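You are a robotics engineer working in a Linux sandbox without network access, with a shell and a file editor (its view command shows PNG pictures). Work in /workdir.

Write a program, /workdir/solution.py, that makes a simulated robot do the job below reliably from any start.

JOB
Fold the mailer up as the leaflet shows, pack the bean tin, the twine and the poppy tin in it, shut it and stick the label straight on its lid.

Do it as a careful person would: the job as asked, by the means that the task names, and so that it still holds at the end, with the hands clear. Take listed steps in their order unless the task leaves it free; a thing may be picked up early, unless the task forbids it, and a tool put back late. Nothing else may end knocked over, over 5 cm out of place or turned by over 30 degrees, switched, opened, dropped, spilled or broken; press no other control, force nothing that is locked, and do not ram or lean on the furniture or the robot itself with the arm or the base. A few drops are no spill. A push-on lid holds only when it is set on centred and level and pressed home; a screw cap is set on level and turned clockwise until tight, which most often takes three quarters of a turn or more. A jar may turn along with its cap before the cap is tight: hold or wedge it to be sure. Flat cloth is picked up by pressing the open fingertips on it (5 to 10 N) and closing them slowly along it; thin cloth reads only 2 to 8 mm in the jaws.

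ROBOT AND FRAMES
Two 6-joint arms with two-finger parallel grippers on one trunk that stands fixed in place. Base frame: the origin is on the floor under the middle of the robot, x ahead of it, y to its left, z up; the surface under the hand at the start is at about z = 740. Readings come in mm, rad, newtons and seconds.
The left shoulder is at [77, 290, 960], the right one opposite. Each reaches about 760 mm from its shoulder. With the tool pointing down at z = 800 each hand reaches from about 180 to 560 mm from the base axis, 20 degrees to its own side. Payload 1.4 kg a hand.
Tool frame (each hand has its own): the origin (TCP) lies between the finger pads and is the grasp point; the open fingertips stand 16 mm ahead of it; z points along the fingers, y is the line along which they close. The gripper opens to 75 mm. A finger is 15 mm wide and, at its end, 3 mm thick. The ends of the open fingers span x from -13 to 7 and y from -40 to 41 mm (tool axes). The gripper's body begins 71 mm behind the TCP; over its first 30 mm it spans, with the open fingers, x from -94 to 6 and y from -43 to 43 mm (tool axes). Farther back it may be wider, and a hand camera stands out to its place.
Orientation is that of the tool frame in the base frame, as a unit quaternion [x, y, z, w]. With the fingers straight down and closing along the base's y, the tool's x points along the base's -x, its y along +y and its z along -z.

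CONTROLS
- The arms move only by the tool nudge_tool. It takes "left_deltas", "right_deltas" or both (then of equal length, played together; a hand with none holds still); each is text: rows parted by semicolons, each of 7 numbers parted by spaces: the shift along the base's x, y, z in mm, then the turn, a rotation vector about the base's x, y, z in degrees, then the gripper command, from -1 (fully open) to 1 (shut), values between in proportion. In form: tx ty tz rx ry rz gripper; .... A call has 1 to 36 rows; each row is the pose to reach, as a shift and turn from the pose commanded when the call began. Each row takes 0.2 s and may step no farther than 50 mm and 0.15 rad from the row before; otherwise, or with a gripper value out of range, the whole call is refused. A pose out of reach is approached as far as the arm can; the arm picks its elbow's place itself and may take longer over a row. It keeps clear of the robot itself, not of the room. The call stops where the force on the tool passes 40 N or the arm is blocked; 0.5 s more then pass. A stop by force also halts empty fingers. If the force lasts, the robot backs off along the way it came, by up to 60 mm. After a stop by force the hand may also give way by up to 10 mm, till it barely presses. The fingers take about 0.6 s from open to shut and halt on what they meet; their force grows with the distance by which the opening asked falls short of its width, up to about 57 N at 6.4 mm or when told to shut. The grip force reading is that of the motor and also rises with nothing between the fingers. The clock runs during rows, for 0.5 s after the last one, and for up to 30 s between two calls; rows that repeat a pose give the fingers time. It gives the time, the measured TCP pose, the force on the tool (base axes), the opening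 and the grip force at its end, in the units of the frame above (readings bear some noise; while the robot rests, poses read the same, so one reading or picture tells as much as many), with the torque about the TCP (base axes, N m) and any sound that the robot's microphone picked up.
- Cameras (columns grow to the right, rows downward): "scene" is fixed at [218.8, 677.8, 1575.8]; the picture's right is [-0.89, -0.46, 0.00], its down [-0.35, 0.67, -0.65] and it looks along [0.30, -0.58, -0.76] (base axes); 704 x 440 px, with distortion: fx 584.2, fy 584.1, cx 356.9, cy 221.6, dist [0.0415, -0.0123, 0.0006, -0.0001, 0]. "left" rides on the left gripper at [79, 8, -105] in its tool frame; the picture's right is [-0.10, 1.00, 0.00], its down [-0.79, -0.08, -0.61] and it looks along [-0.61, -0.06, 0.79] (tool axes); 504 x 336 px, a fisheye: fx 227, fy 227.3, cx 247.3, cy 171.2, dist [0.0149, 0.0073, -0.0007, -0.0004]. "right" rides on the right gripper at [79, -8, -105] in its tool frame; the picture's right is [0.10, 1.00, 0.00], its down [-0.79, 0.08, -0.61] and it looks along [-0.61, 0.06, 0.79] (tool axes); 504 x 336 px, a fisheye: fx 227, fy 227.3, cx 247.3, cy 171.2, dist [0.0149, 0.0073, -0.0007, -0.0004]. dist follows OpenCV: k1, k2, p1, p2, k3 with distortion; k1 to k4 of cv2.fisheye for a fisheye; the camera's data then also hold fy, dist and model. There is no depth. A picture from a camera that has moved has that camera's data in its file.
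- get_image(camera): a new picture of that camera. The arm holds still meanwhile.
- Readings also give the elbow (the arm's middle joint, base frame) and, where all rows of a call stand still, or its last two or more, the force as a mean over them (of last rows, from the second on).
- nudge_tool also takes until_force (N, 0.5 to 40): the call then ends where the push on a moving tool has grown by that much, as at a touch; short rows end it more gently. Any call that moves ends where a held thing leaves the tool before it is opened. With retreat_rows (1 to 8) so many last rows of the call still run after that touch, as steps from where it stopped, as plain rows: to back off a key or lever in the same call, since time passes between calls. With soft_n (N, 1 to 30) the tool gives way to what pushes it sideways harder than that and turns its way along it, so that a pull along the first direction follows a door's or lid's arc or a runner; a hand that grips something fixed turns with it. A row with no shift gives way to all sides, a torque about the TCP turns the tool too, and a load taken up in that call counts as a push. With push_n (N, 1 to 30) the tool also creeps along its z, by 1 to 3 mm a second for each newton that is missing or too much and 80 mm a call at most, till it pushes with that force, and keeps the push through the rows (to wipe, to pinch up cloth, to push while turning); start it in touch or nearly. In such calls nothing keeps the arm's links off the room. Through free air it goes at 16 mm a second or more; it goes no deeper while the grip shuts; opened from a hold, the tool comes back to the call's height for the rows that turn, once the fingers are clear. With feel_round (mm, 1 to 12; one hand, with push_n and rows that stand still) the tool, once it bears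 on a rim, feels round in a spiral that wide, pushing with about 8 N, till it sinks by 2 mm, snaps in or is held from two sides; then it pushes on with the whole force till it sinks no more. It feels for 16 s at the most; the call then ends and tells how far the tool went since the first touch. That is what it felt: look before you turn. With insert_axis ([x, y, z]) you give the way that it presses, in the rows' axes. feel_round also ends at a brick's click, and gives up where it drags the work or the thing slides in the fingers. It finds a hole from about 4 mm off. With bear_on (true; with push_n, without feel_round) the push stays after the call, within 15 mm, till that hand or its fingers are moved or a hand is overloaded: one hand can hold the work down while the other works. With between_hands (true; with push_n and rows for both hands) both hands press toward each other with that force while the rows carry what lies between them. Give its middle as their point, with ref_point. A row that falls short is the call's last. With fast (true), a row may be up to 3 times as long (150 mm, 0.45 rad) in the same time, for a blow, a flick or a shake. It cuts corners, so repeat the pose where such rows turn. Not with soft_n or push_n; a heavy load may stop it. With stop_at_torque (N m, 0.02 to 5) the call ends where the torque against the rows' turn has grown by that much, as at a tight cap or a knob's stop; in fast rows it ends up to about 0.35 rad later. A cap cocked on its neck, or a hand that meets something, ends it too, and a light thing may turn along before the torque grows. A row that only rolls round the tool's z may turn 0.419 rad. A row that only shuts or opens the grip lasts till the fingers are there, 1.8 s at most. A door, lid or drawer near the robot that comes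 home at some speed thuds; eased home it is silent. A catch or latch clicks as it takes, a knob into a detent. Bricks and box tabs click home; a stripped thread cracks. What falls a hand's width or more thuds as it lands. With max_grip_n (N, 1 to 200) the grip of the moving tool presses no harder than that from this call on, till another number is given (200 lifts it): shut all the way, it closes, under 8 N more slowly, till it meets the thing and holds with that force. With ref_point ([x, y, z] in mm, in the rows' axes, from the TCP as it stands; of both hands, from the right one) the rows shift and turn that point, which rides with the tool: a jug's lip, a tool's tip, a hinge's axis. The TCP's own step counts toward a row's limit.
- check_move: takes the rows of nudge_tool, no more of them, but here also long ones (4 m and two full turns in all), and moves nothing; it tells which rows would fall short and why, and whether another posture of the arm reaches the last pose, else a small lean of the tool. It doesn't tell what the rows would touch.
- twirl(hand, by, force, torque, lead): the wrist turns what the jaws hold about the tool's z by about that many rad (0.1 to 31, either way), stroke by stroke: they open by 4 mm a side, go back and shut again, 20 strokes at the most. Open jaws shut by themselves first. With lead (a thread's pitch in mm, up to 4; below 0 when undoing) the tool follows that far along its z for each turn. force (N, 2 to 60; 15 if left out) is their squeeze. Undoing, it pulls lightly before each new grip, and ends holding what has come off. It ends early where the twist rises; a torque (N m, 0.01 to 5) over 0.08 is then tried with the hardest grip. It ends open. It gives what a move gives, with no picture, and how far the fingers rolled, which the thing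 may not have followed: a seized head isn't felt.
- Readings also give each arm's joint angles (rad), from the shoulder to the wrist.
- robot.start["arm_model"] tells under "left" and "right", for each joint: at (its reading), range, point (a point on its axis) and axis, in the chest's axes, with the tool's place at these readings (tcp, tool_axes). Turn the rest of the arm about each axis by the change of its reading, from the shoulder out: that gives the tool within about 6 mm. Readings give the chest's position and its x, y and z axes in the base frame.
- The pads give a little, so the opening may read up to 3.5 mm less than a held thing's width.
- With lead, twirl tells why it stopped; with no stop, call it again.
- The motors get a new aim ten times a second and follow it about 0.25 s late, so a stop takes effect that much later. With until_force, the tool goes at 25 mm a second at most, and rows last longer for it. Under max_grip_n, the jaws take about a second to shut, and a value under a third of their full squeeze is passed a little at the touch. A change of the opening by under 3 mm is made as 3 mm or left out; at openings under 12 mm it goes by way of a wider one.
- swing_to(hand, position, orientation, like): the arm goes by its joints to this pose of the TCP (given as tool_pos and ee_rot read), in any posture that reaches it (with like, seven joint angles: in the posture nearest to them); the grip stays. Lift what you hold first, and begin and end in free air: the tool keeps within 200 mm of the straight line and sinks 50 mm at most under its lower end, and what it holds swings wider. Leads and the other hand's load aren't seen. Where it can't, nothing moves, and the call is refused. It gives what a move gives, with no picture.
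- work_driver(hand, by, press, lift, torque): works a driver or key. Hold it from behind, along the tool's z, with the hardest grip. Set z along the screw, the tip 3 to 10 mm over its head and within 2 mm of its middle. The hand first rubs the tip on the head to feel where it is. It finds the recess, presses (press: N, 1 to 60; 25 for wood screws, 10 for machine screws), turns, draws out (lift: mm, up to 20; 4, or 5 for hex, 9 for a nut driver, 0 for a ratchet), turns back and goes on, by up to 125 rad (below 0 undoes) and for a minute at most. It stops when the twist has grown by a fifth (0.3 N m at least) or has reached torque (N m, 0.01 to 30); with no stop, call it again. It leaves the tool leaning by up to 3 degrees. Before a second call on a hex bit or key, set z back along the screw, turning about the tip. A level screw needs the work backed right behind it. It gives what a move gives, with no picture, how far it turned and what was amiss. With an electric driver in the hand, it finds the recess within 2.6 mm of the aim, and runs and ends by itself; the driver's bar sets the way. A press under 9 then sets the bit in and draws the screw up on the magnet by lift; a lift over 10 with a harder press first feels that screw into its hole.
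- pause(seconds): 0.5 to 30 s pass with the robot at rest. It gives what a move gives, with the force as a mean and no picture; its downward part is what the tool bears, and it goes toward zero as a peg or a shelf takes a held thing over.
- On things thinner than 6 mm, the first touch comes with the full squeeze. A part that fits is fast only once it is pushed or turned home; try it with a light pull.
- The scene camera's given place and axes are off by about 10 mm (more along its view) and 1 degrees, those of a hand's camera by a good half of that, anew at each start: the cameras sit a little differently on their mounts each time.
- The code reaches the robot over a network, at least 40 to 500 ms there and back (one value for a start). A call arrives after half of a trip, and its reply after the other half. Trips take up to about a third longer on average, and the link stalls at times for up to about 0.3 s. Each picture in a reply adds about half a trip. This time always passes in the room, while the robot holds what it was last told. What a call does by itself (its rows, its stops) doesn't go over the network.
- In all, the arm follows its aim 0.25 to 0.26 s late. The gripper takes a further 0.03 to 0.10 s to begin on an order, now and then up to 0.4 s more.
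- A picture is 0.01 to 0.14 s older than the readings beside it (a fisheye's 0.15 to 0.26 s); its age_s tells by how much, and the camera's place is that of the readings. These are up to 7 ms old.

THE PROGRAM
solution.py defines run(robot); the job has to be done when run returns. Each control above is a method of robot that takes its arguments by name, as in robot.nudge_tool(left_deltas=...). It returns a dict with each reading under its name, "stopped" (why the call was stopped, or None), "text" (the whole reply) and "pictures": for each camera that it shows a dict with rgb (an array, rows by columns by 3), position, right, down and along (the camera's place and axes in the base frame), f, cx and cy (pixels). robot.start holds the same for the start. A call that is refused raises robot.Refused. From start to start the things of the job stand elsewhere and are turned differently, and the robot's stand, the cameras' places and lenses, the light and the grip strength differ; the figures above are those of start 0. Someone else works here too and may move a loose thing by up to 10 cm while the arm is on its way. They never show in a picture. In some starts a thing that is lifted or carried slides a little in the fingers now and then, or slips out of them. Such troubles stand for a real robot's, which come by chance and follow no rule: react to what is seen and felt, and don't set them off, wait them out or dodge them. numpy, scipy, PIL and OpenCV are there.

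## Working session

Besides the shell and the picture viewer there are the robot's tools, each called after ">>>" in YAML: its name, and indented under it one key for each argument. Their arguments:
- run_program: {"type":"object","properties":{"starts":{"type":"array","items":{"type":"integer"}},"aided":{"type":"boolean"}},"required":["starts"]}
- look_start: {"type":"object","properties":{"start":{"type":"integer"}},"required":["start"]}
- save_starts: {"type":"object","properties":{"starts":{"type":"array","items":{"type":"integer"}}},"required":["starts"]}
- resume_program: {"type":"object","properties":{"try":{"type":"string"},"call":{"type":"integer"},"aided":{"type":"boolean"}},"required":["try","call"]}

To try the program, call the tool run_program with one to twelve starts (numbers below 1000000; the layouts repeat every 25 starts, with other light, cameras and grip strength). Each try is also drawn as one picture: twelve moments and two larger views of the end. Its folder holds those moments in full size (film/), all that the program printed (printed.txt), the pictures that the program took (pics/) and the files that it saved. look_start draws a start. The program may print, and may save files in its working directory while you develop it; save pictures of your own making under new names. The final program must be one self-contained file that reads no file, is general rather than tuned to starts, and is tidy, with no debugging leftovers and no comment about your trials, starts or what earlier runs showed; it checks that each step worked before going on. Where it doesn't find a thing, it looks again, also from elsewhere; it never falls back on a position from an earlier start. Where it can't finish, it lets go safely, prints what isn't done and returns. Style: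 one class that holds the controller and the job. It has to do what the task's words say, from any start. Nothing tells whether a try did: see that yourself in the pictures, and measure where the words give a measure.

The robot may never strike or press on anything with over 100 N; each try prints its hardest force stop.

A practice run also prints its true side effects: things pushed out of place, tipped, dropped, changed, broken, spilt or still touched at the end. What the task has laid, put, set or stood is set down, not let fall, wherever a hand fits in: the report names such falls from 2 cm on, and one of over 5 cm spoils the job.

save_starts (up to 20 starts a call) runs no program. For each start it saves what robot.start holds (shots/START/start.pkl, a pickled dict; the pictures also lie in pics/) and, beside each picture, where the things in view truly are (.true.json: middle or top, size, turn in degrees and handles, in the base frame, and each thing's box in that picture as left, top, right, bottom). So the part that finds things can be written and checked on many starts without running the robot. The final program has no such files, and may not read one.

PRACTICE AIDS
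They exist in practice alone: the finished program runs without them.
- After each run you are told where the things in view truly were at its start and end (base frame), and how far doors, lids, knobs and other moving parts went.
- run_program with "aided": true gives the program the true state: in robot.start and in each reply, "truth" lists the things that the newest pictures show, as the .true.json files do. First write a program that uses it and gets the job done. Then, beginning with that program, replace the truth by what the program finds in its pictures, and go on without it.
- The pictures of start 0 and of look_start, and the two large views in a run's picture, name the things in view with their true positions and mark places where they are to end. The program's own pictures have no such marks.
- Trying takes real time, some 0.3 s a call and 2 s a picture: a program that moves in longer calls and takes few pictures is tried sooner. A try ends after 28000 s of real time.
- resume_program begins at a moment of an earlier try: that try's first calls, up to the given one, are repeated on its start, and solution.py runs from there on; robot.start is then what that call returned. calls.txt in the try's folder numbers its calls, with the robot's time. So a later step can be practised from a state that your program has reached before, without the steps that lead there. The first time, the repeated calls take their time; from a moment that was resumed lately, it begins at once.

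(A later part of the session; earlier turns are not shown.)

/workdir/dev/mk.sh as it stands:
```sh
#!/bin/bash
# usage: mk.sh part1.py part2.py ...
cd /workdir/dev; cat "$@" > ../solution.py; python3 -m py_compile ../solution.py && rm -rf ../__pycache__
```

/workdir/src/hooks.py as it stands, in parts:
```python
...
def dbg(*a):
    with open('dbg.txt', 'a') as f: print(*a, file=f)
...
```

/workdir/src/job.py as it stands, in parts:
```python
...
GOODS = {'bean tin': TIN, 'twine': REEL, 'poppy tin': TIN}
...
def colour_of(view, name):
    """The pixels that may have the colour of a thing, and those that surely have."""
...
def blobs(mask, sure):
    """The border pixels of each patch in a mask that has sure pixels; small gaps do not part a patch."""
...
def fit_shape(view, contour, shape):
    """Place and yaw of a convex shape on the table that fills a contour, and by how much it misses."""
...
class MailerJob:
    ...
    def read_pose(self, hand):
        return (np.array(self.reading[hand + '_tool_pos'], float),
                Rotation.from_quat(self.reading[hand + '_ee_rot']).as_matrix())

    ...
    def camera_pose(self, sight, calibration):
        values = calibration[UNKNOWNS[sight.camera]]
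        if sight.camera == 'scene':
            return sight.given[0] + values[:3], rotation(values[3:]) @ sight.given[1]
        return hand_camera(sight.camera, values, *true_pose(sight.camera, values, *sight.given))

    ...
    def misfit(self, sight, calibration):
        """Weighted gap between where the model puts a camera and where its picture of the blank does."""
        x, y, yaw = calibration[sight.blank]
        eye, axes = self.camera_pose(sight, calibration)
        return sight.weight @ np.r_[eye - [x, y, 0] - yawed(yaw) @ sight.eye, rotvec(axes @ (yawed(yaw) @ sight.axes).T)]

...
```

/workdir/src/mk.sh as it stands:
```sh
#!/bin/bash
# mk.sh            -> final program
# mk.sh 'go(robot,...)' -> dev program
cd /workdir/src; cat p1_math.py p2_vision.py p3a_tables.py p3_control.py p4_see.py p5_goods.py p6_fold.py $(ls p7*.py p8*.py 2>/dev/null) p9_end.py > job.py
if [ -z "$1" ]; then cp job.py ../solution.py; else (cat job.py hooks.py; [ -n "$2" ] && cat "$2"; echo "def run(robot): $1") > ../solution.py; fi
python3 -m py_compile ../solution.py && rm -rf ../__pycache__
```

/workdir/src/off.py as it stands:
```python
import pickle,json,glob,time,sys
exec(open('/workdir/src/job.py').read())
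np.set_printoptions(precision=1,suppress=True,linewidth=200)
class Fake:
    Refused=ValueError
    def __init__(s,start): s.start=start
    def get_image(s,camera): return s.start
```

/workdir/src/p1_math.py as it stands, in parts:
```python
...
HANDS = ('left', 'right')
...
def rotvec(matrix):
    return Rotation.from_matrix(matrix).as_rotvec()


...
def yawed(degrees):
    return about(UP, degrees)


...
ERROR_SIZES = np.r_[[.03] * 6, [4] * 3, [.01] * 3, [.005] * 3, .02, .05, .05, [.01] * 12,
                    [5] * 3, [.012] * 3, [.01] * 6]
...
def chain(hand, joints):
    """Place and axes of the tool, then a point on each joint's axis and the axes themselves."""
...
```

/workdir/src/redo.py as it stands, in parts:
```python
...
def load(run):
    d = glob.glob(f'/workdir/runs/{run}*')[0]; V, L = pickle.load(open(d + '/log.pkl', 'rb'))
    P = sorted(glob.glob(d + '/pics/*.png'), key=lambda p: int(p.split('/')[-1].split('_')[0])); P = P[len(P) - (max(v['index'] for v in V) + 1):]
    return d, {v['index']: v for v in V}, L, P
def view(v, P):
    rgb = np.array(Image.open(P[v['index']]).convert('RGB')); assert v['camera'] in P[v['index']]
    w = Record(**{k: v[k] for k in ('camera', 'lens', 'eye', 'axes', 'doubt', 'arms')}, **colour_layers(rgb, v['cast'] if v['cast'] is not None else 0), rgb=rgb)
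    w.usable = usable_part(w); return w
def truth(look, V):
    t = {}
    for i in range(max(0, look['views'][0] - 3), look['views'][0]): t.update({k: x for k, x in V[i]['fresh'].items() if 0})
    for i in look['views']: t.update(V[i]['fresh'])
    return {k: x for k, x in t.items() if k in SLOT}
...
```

View /tmp/a.png

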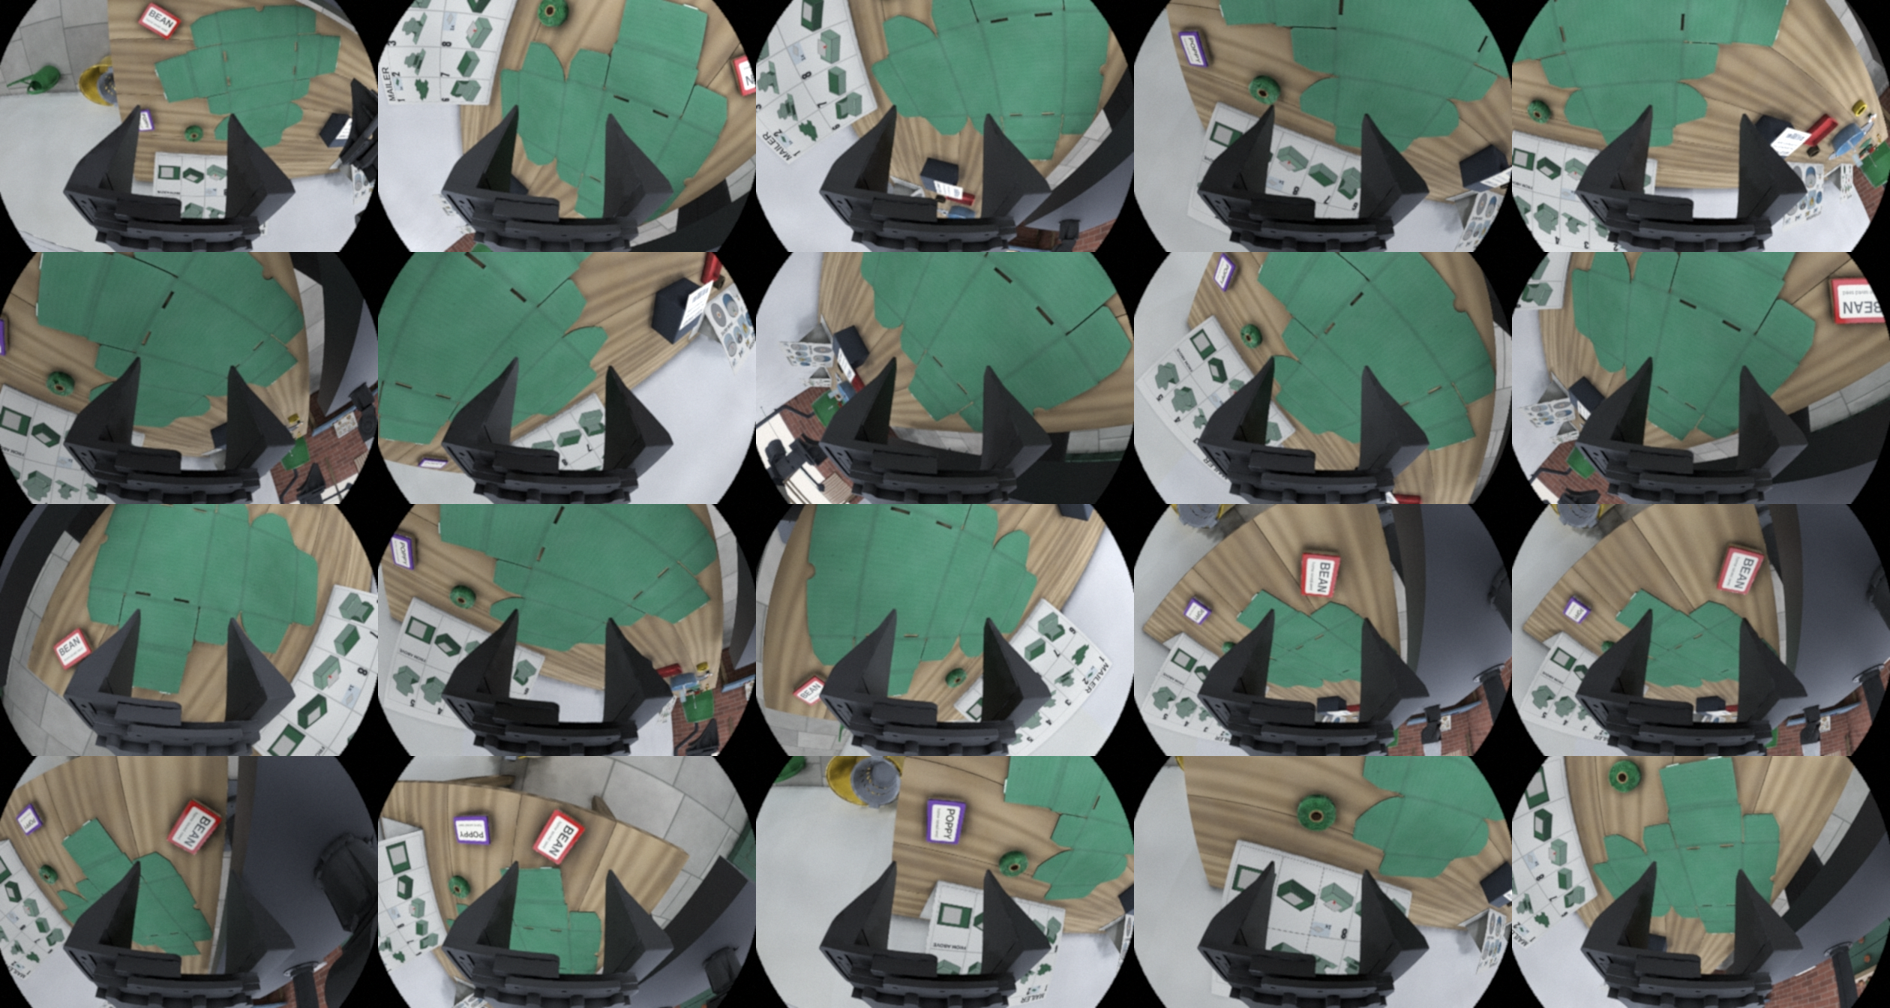

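```bash
cd /workdir/src; ./mk.sh; sed -n '/^ERROR_SIZES/,/^$/p;/^def gravity_torques/,/^def between/p' p1_math.py; cat > /tmp/t3.py <<'E'
src=open('/workdir/src/redo.py').read(); exec(src[:src.index('def truth')])
d,V,L,P=load('083_start2')
for i in (0,1,18,19,20,21,22,23):
    v=V[i]; print(i,v['camera'],v['call'],v['cast'])
w=view(V[21],P); print(P[21])
for name in GOODS:
    m,s=colour_of(w,name)
    for c in blobs(m,s&m):
        f=fit_shape(w,c,GOODS[name]); px=np.int32(c); print(name,len(c),np.round(f.place),round(f.miss,1))
st=pickle.load(open(d+'/st/41.pkl','rb'))
J=MailerJob.__new__(MailerJob); J.__dict__.update(st)
np.set_printoptions(precision=1,suppress=True,linewidth=200)
print('cal',J.calibration[42:84]/ERROR_SIZES, J.calibration[84:])
for s in J.sights:
    eye,axes=J.camera_pose(s,np.zeros(93)); T=np.array([334,-46,0])+yawed(19)@s.eye
    print(s.camera,J.misfit(s,J.calibration),'raw',T-eye,np.degrees(rotvec(yawed(19)@s.axes@axes.T)))
E
python3 /tmp/t3.py
```

```text
ERROR_SIZES = np.r_[[.03] * 6, [4] * 3, [.01] * 3, [.005] * 3, .02, .05, .05, [.01] * 12,
                    [5] * 3, [.012] * 3, [.01] * 6]

def gravity_torques(hand, joints):
    _, turn, points, axes = chain(hand, joints)
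    masses = np.vstack([(points[1:4] + points[2:5]) / 2, points[4] + turn @ [0, 0, 20], points[4] + turn @ [5, 0, 80]])
    moments = np.array([LINK_MASSES[k:] @ (masses[k:] - points[k + 1]) for k in range(5)]) / 1000
    return np.r_[0, -9.81 * (axes[1:, 0] * moments[:, 1] - axes[1:, 1] * moments[:, 0])]


def true_pose(hand, errors, joints, motion):
    """Where the fingertips really are at these joint readings, reached in the directions `motion`."""
    load = gravity_torques(hand, joints)
    place, turn = forward(hand, joints + errors[:6] + errors[12:18] * load + errors[18:24] * motion
                          + errors[24:30] * np.tanh(load / 0.1) + errors[36:] * (joints - JOINT_MIDDLE))
    foot, tilt = shoulder(hand), rotation(errors[33:36])
    return tilt @ (place + turn @ TIP - foot) + foot + errors[30:33], tilt @ turn


def hand_camera(hand, errors, tip, turn):
    """Place and axes of a hand's camera."""
    along = unit([-0.607, -0.0615 * SIDE[hand], 0.792])
    down = unit(np.cross(along, [-0.1 * SIDE[hand], 0.995, 0]))
    axes = np.column_stack([np.cross(down, along), down, along])
    return tip + turn @ ([79, 8 * SIDE[hand], -105] + errors[6:9] - TIP), turn @ rotation(errors[9:12]) @ axes


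def clear_of_trunk(place, turn):
    """The nearest pose ahead in which the hand is off the robot's trunk."""
    corners = place + HAND_CORNERS @ turn.T
    inside = np.minimum(TRUNK_FRONT - corners[:, 0], TRUNK_TOP - corners[:, 2])
    return place + [max(0, inside.max()), 0, 0], turn


def between(start, end, count):
0 scene 5 [ 0. -0.]
1 right 9 [ 0. -0.]
18 right 43 [ 0. -0.]
19 right 48 [ 0. -0.]
20 right 50 [ 0. -0.]
21 right 59 [ 0. -0.]
22 right 61 [ 0. -0.]
23 right 69 [ 0. -0.]
/workdir/runs/083_start2/pics/074_right.png
bean tin 508 [ 406. -355.  740.] 0.8
bean tin 166 [ 552. -331.  740.] 0.6
twine 168 [ 831. -198.  740.] 15.7
twine 532 [ 352. -126.  740.] 61.6
twine 119 [853. -83. 740.] 17.9
twine 157 [ 595. -187.  740.] 1.5
twine 44 [880. 150. 740.] 11.6
twine 47 [1754. 1183.  740.] 116.6
poppy tin 312 [ 552. -331.  740.] 0.8
cal [-0.3  0.3 -0.2 -2.3 -0.9  0.2 -0.6  0.5  0.2  0.   0.  -0.   0.   0.2 -0.9 -0.3 -0.1 -0.5 -0.4 -0.2 -0.  -1.1 -0.5 -1.3  0.   0.1 -0.1  0.6  0.2 -1.  -0.1 -0.4  0.1 -0.3 -0.5  0.  -0.7 -0.6 -0.9
 -0.   0.1 -0.1] [  6.1  15.2  18.6  -0.    0.   -0.  356.6 -44.7  19.7]
scene [-0.  -0.1 -0.1 -0.  -0.2  0.1] raw [-7.  15.9 19. ] [-0.5  0.5 -0.9]
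right [ 2.3  1.1  3.5 -0.8 -2.3  1.2] raw [-15.3   1.   -2. ] [ 4.1 -2.3 -1.6]
right [-3.3 -2.1  0.9 -1.5  1.2  0.6] raw [-8.6  8.4 -3.1] [ 3.8 -4.2 -0.4]
right [ 3.1  2.9  0.2  0.4 -3.  -0.8] raw [-5.4  4.2 -5.6] [ 3.6 -3.  -0.2]
right [ 2.3 -1.3 -3.   1.3 -1.8  3.9] raw [-7.5 14.5 -6. ] [ 2.9 -2.9 -1.6]
right [-0.8  1.6  0.2  1.  -1.6  1.4] raw [-11.2   7.7  -3.3] [ 2.2 -2.7 -2.3]
right [-0.1  0.1  0.3  1.4  3.4  0.4] raw [-4.8  8.4  2.9] [ 3.1 -3.  -0.5]
right [ 0.9 -0.2 -0.7  0.1 -1.3 -2.3] raw [-14.    7.3   8.3] [ 3.4 -2.2 -1. ]
right [-2.1  0.2  0.9 -0.3 -0.5 -0.4] raw [-7.8  9.1 -9.9] [ 4.5 -2.5 -0.9]
right [-0.5  1.6 -0.3  0.9  1.5 -0.9] raw [-15.4   4.7   4.3] [ 3.2 -2.8 -1.6]
right [-0.  -0.4 -0.3 -0.6 -0.1 -1.5] raw [-13.6  -6.8  -6.3] [ 1.6 -5.6 -0.8]
right [-2.3 -1.6 -1.5 -0.1  1.5 -1.1] raw [-8.  10.2 -2. ] [ 3.6 -2.7 -1.8]
right [ 0.7 -1.1 -0.3 -1.1  1.5  2.5] raw [-5.8  4.5  7.8] [ 2.8 -3.3 -1. ]
```

```bash
cd /workdir/src; cat > /tmp/t4.py <<'E'
exec(open('/workdir/src/off.py').read())
np.set_printoptions(precision=2,suppress=True,linewidth=200)
for run,calls in (('083_start7',(236,241,242,243)),('083_start2',(264,269,270,271,295,296))):
  for c in calls:
    st=pickle.load(open(f'/workdir/runs/{run}/st/{c}.pkl','rb'))
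    for h in HANDS:
        a=st['arms'][h]; p,t,pts,_=chain(h,a.joints); print(run,c,h,a.joints,np.round(p),'z',t[:,2],'wrist',np.round(pts[4]), 'sent',np.round(a.sent[0]))
E
python3 /tmp/t4.py; grep -n "TRUNK_" p1_math.py | head -3; sed -n '/^HAND_CORNERS/,/^$/p;/^def reach_margin/,/^def tip_jacobian/p' p1_math.py; cd ../runs/083_start7; ls pics | tail -22 | grep png | tr '\n' ' '; sed -n 238,246p calls.txt
```

```text
083_start7 236 left [ 0.58  1.2   0.85  1.3   1.17 -1.22] [418.  33. 760.] z [-0.38 -0.22 -0.9 ] wrist [475.  29. 923.] sent [414.  47. 702.]
083_start7 236 right [ 0.5   0.14  1.87  0.93  1.58 -0.69] [ 352. -173.  927.] z [ 0.17  0.09 -0.98] wrist [ 340. -146. 1097.] sent [ 351. -172.  931.]
083_start7 241 left [ 0.58  1.2   0.85  1.3   1.17 -1.22] [418.  33. 760.] z [-0.38 -0.22 -0.9 ] wrist [475.  29. 923.] sent [414.  47. 702.]
083_start7 241 right [ 0.74 -0.21  2.11  0.85  1.54 -0.27] [ 261. -123.  956.] z [ 0.25  0.28 -0.93] wrist [ 240. -135. 1126.] sent [ 261. -124.  946.]
083_start7 242 left [ 0.58  1.2   0.85  1.3   1.17 -1.22] [418.  33. 760.] z [-0.38 -0.22 -0.9 ] wrist [475.  29. 923.] sent [414.  47. 702.]
083_start7 242 right [ 0.93  0.13  2.09  0.53  1.61 -0.23] [274. -39. 882.] z [ 0.26  0.28 -0.93] wrist [ 247.  -48. 1052.] sent [274. -40. 882.]
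083_start7 243 left [ 0.58  1.2   0.85  1.3   1.17 -1.22] [418.  33. 760.] z [-0.38 -0.22 -0.9 ] wrist [475.  29. 923.] sent [414.  47. 702.]
083_start7 243 right [ 0.94  0.13  2.09  0.52  1.62 -0.23] [275. -38. 883.] z [ 0.26  0.28 -0.92] wrist [ 247.  -47. 1052.] sent [275. -38. 882.]
083_start2 264 left [ 0.65  0.93  1.38  0.9   1.13 -0.9 ] [364.  22. 760.] z [-0.31 -0.3  -0.9 ] wrist [418.  30. 923.] sent [352.  39. 711.]
083_start2 264 right [ 0.46  0.12  1.92  1.    1.52 -0.89] [ 335. -194.  922.] z [ 0.07  0.09 -0.99] wrist [ 333. -165. 1092.] sent [ 336. -192.  925.]
083_start2 269 left [ 0.65  0.93  1.38  0.9   1.13 -0.9 ] [364.  22. 760.] z [-0.31 -0.3  -0.9 ] wrist [418.  30. 923.] sent [352.  39. 711.]
083_start2 269 right [ 0.63 -0.29  2.19  0.97  1.41 -0.57] [ 240. -167.  947.] z [ 0.12  0.28 -0.95] wrist [ 234. -174. 1119.] sent [ 241. -167.  948.]
083_start2 270 left [ 0.65  0.93  1.38  0.9   1.13 -0.9 ] [364.  22. 760.] z [-0.31 -0.3  -0.9 ] wrist [418.  30. 923.] sent [352.  39. 711.]
083_start2 270 right [ 0.98  0.24  2.22  0.45  1.46 -0.42] [227. -50. 819.] z [ 0.04  0.25 -0.97] wrist [228. -49. 991.] sent [227. -50. 819.]
083_start2 271 left [ 0.65  0.93  1.38  0.9   1.13 -0.9 ] [364.  22. 760.] z [-0.31 -0.3  -0.9 ] wrist [418.  30. 923.] sent [352.  39. 711.]
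083_start2 271 right [ 0.98  0.25  2.22  0.43  1.46 -0.42] [230. -46. 819.] z [ 0.05  0.26 -0.96] wrist [229. -48. 991.] sent [230. -46. 819.]
89:TRUNK_FRONT, TRUNK_TOP = 170, 868
192:    inside = np.minimum(TRUNK_FRONT - corners[:, 0], TRUNK_TOP - corners[:, 2])
HAND_CORNERS = np.array([(x, y, z) for xs, half, zs in (((-10, 4), 41, (16,)), ((-94, 7), 60, (-62, -72)),
                                                        ((-94, 6), 43, (-101,)), ((71, 101), 21, (-99, -127)))
                         for x in xs for y in (-half, half) for z in zs], float)
TRUNK_FRONT, TRUNK_TOP = 170, 868

def reach_margin(hand, tip, turn):
    return inverse(hand, tip - turn @ TIP, turn)[1]


def reaching(hand, tips, roll=0):
    """The least pitch, and the tool axes, with which the fingertips reach all these places."""
    for pitch in range(10, 72, 4):
        turn = yawed(heading(tips[0] - shoulder(hand))) @ leaning((pitch, 0, roll))
        if min(reach_margin(hand, tip, turn) for tip in tips) > 0.1:
            break
    return pitch, turn


def within_reach(hand, tip, turn):
    """These tool axes, tilted outward as far as the arm's reach demands."""
    axis = unit(np.cross(tip - shoulder(hand), UP))
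    trials = (about(axis, tilt) @ turn for tilt in range(25))
    return next((trial for trial in trials if reach_margin(hand, tip, trial) > 0.02), turn)


def tip_jacobian(hand, joints):
274_left.png 275_scene.png 284_right.png 285_left.png 286_scene.png 295_right.png 296_left.png 297_scene.png 306_right.png 307_left.png 308_scene.png 238 443.9 s get_image
239 444.2 s get_image
240 444.4 s get_image
241 446.5 s nudge_tool
242 448.0 s nudge_tool
243 448.9 s nudge_tool
244 449.9 s nudge_tool
245 451.4 s nudge_tool
246 452.3 s swing_toTraceback (most recent call last):
  File "/tmp/t4.py", line 5, in <module>
    st=pickle.load(open(f'/workdir/runs/{run}/st/{c}.pkl','rb'))
                   ~~~~^^^^^^^^^^^^^^^^^^^^^^^^^^^^^^^^^^^^^^^^
FileNotFoundError: [Errno 2] No such file or directory: '/workdir/runs/083_start2/st/295.pkl'
```

View /workdir/runs/083_start7/film.png

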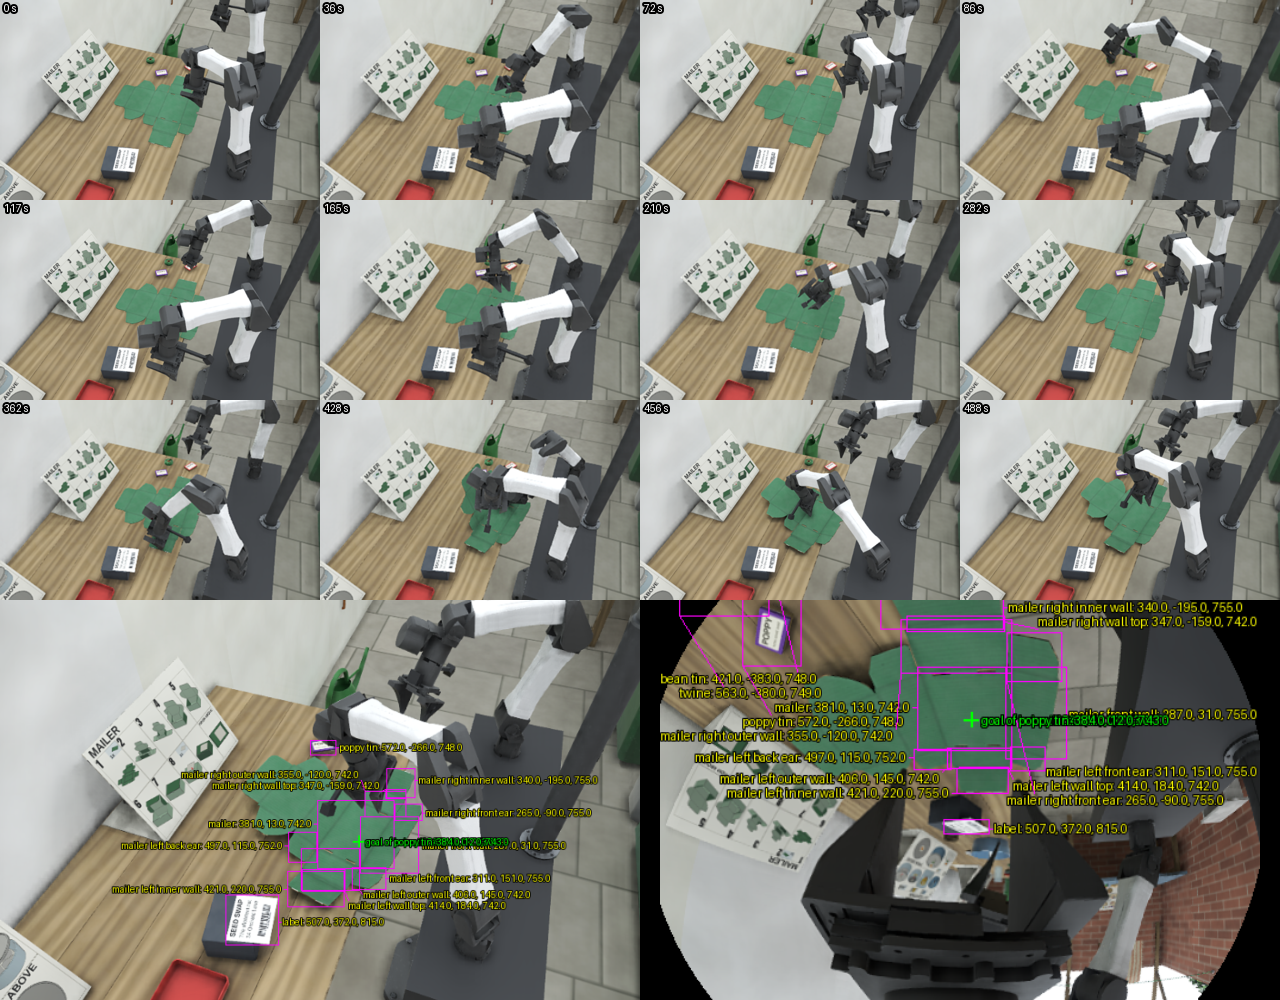

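```bash
cd /workdir/src; cat > x6.py <<'E'
def rows_to(start, poses):
    return ';'.join(' '.join('%.2f' % v for v in (*(p - start[0]), *np.degrees(rotvec(t @ start[1].T)), g)) for p, t, g in poses)
def probe(d):
    S = {h: d.read_pose(h) for h in HANDS}
    st = pickle.load(open('/workdir/runs/083_start7/st/241.pkl', 'rb'))
    L = (*st['arms']['left'].sent, 1); R0 = (*st['arms']['right'].sent, -1)
    Rs = [R0] + [(R0[0] + np.array([13, 85, -64]) * k, R0[1], -1) for k in (0.5, 1, 1.3, 1.6, 1, 0.5)]
    for n in (len(Rs), 3):
        t = time.time()
        r = d.robot.robot.check_move(left_deltas=rows_to(S['left'], [(*S['left'], -1)] + [L] * n), right_deltas=rows_to(S['right'], [R0] + Rs[:n]))
        dbg(time.time() - t, {k: v for k, v in r.items() if k not in ('truth', 'pictures')})
E
./mk.sh "go(robot,extra=probe,limit=200)" x6.py
```

```text
(no output)
```

>>> run_program:
  starts: [0]
  aided: true

```text
start 0: the program ran to its end; ended at 1 s after 2 calls; force stops 0; side effects: none; picture: runs/084_start0/film.png
truly, at the start (base frame, mm): mailer middle [453.0, 92.0, 741.0], turned -62.0 degrees; bean tin middle [424.0, -198.0, 748.0], turned 145.0 degrees; mailer inside top [456.0, 94.0, 743.0], turned -62.0 degrees; twine middle [483.0, -294.0, 749.0], turned -147.0 degrees; poppy tin middle [308.0, -147.0, 748.0], turned -114.0 degrees; label middle [602.0, 398.0, 815.0], turned -117.0 degrees; mailer left front ear middle [309.0, 154.0, 741.0], turned to -0.0 degrees (shut 90.0, open 0.0); mailer front wall middle [367.0, 46.0, 741.0], turned to 0.0 degrees (shut 90.0, open 0.0); mailer left outer wall middle [389.0, 211.0, 741.0], turned to 0.0 degrees (shut 90.0, open 0.0); mailer left wall top middle [370.0, 246.0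, 741.0], turned to 0.0 degrees (shut 90.0, open 0.0); mailer left inner wall middle [351.0, 281.0, 741.0], turned to 0.0 degrees (shut 90.0, open 0.0); mailer left back ear middle [480.0, 246.0, 741.0], turned to 0.0 degrees (shut 90.0, open 0.0); mailer right front ear middle [426.0, -62.0, 741.0], turned to -0.0 degrees (shut 90.0, open 0.0); mailer back wall middle [539.0, 139.0, 741.0], turned to -0.0 degrees (shut 90.0, open 0.0); mailer right outer wall middle [517.0, -27.0, 741.0], turned to 0.0 degrees (shut 90.0, open 0.0); mailer right wall top middle [536.0, -62.0, 741.0], turned to 0.0 degrees (shut 90.0, open 0.0)
truly, at the end (base frame, mm): mailer middle [453.0, 92.0, 741.0], turned -62.0 degrees; bean tin middle [424.0, -198.0, 748.0], turned 145.0 degrees; mailer inside top [456.0, 94.0, 743.0], turned -62.0 degrees; twine middle [483.0, -294.0, 749.0], turned -147.0 degrees; poppy tin middle [308.0, -147.0, 748.0], turned -114.0 degrees; label middle [602.0, 398.0, 815.0], turned -117.0 degrees; mailer left front ear middle [309.0, 154.0, 741.0], turned to -0.0 degrees (shut 90.0, open 0.0); mailer front wall middle [367.0, 46.0, 741.0], turned to 0.0 degrees (shut 90.0, open 0.0); mailer left outer wall middle [389.0, 211.0, 741.0], turned to 0.0 degrees (shut 90.0, open 0.0); mailer left wall top middle [370.0, 246.0, 741.0], turned to 0.0 degrees (shut 90.0, open 0.0); mailer left inner wall middle [351.0, 281.0, 741.0], turned to 0.0 degrees (shut 90.0, open 0.0); mailer left back ear middle [480.0, 246.0, 741.0], turned to 0.0 degrees (shut 90.0, open 0.0); mailer right front ear middle [426.0, -62.0, 741.0], turned to -0.0 degrees (shut 90.0, open 0.0); mailer back wall middle [539.0, 139.0, 741.0], turned to -0.0 degrees (shut 90.0, open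 0.0); mailer right outer wall middle [517.0, -27.0, 741.0], turned to 0.0 degrees (shut 90.0, open 0.0); mailer right wall top middle [536.0, -62.0, 741.0], turned to 0.0 degrees (shut 90.0, open 0.0)
truly, parts that move: mailer left front ear turns from 90 (shut) to 0 (open) degrees: -0 at the start, -0 to -0 on the way, -0 at the end; mailer front wall turns from 90 (shut) to 0 (open) degrees: 0 at the start, 0 to 0 on the way, 0 at the end; mailer left outer wall turns from 90 (shut) to 0 (open) degrees: 0 at the start, 0 to 0 on the way, 0 at the end; mailer left wall top turns from 90 (shut) to 0 (open) degrees: 0 at the start, 0 to 0 on the way, 0 at the end; mailer left inner wall turns from 90 (shut) to 0 (open) degrees: 0 at the start, 0 to 0 on the way, 0 at the end; mailer left back ear turns from 90 (shut) to 0 (open) degrees: 0 at the start, 0 to 0 on the way, 0 at the end; mailer right front ear turns from 90 (shut) to 0 (open) degrees: -0 at the start, -0 to -0 on the way, -0 at the end; mailer back wall turns from 90 (shut) to 0 (open) degrees: -0 at the start, -0 to -0 on the way, -0 at the end
```

```bash
cd /workdir; cat runs/084*/dbg.txt | cut -c1-1500
```

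```text
0.2027113437652588 {'stopped': None, 'text': 'right hand would fall short: row 5, 6, 7 (row 5: the arm would meet the other arm; short by 32.0 mm and 0.0 rad; another posture of the arm reaches the last pose)', 'right hand would fall short': 'row 5, 6, 7 (row 5: the arm would meet the other arm; short by 32.0 mm and 0.0 rad; another posture of the arm reaches the last pose)'}
0.2191319465637207 {'stopped': None, 'text': 'every row is in reach', 'every row is in reach': ''}
END 0 real 0
```

```bash
cd /workdir; ls src; wc -l src/p*.py
```

```text
dry.py
hooks.py
job.py
mk.sh
off.py
p1_math.py
p2_vision.py
p3_control.py
p3a_tables.py
p4_see.py
p5_goods.py
p6_fold.py
p7_pack.py
p8_label.py
p9_end.py
redo.py
show.sh
sub.py
x1.py
x2.py
x3.py
x4.py
x5.py
x6.py
   298 src/p1_math.py
   320 src/p2_vision.py
   269 src/p3_control.py
    48 src/p3a_tables.py
   213 src/p4_see.py
   167 src/p5_goods.py
   368 src/p6_fold.py
   130 src/p7_pack.py
   153 src/p8_label.py
    31 src/p9_end.py
  1997 total
```

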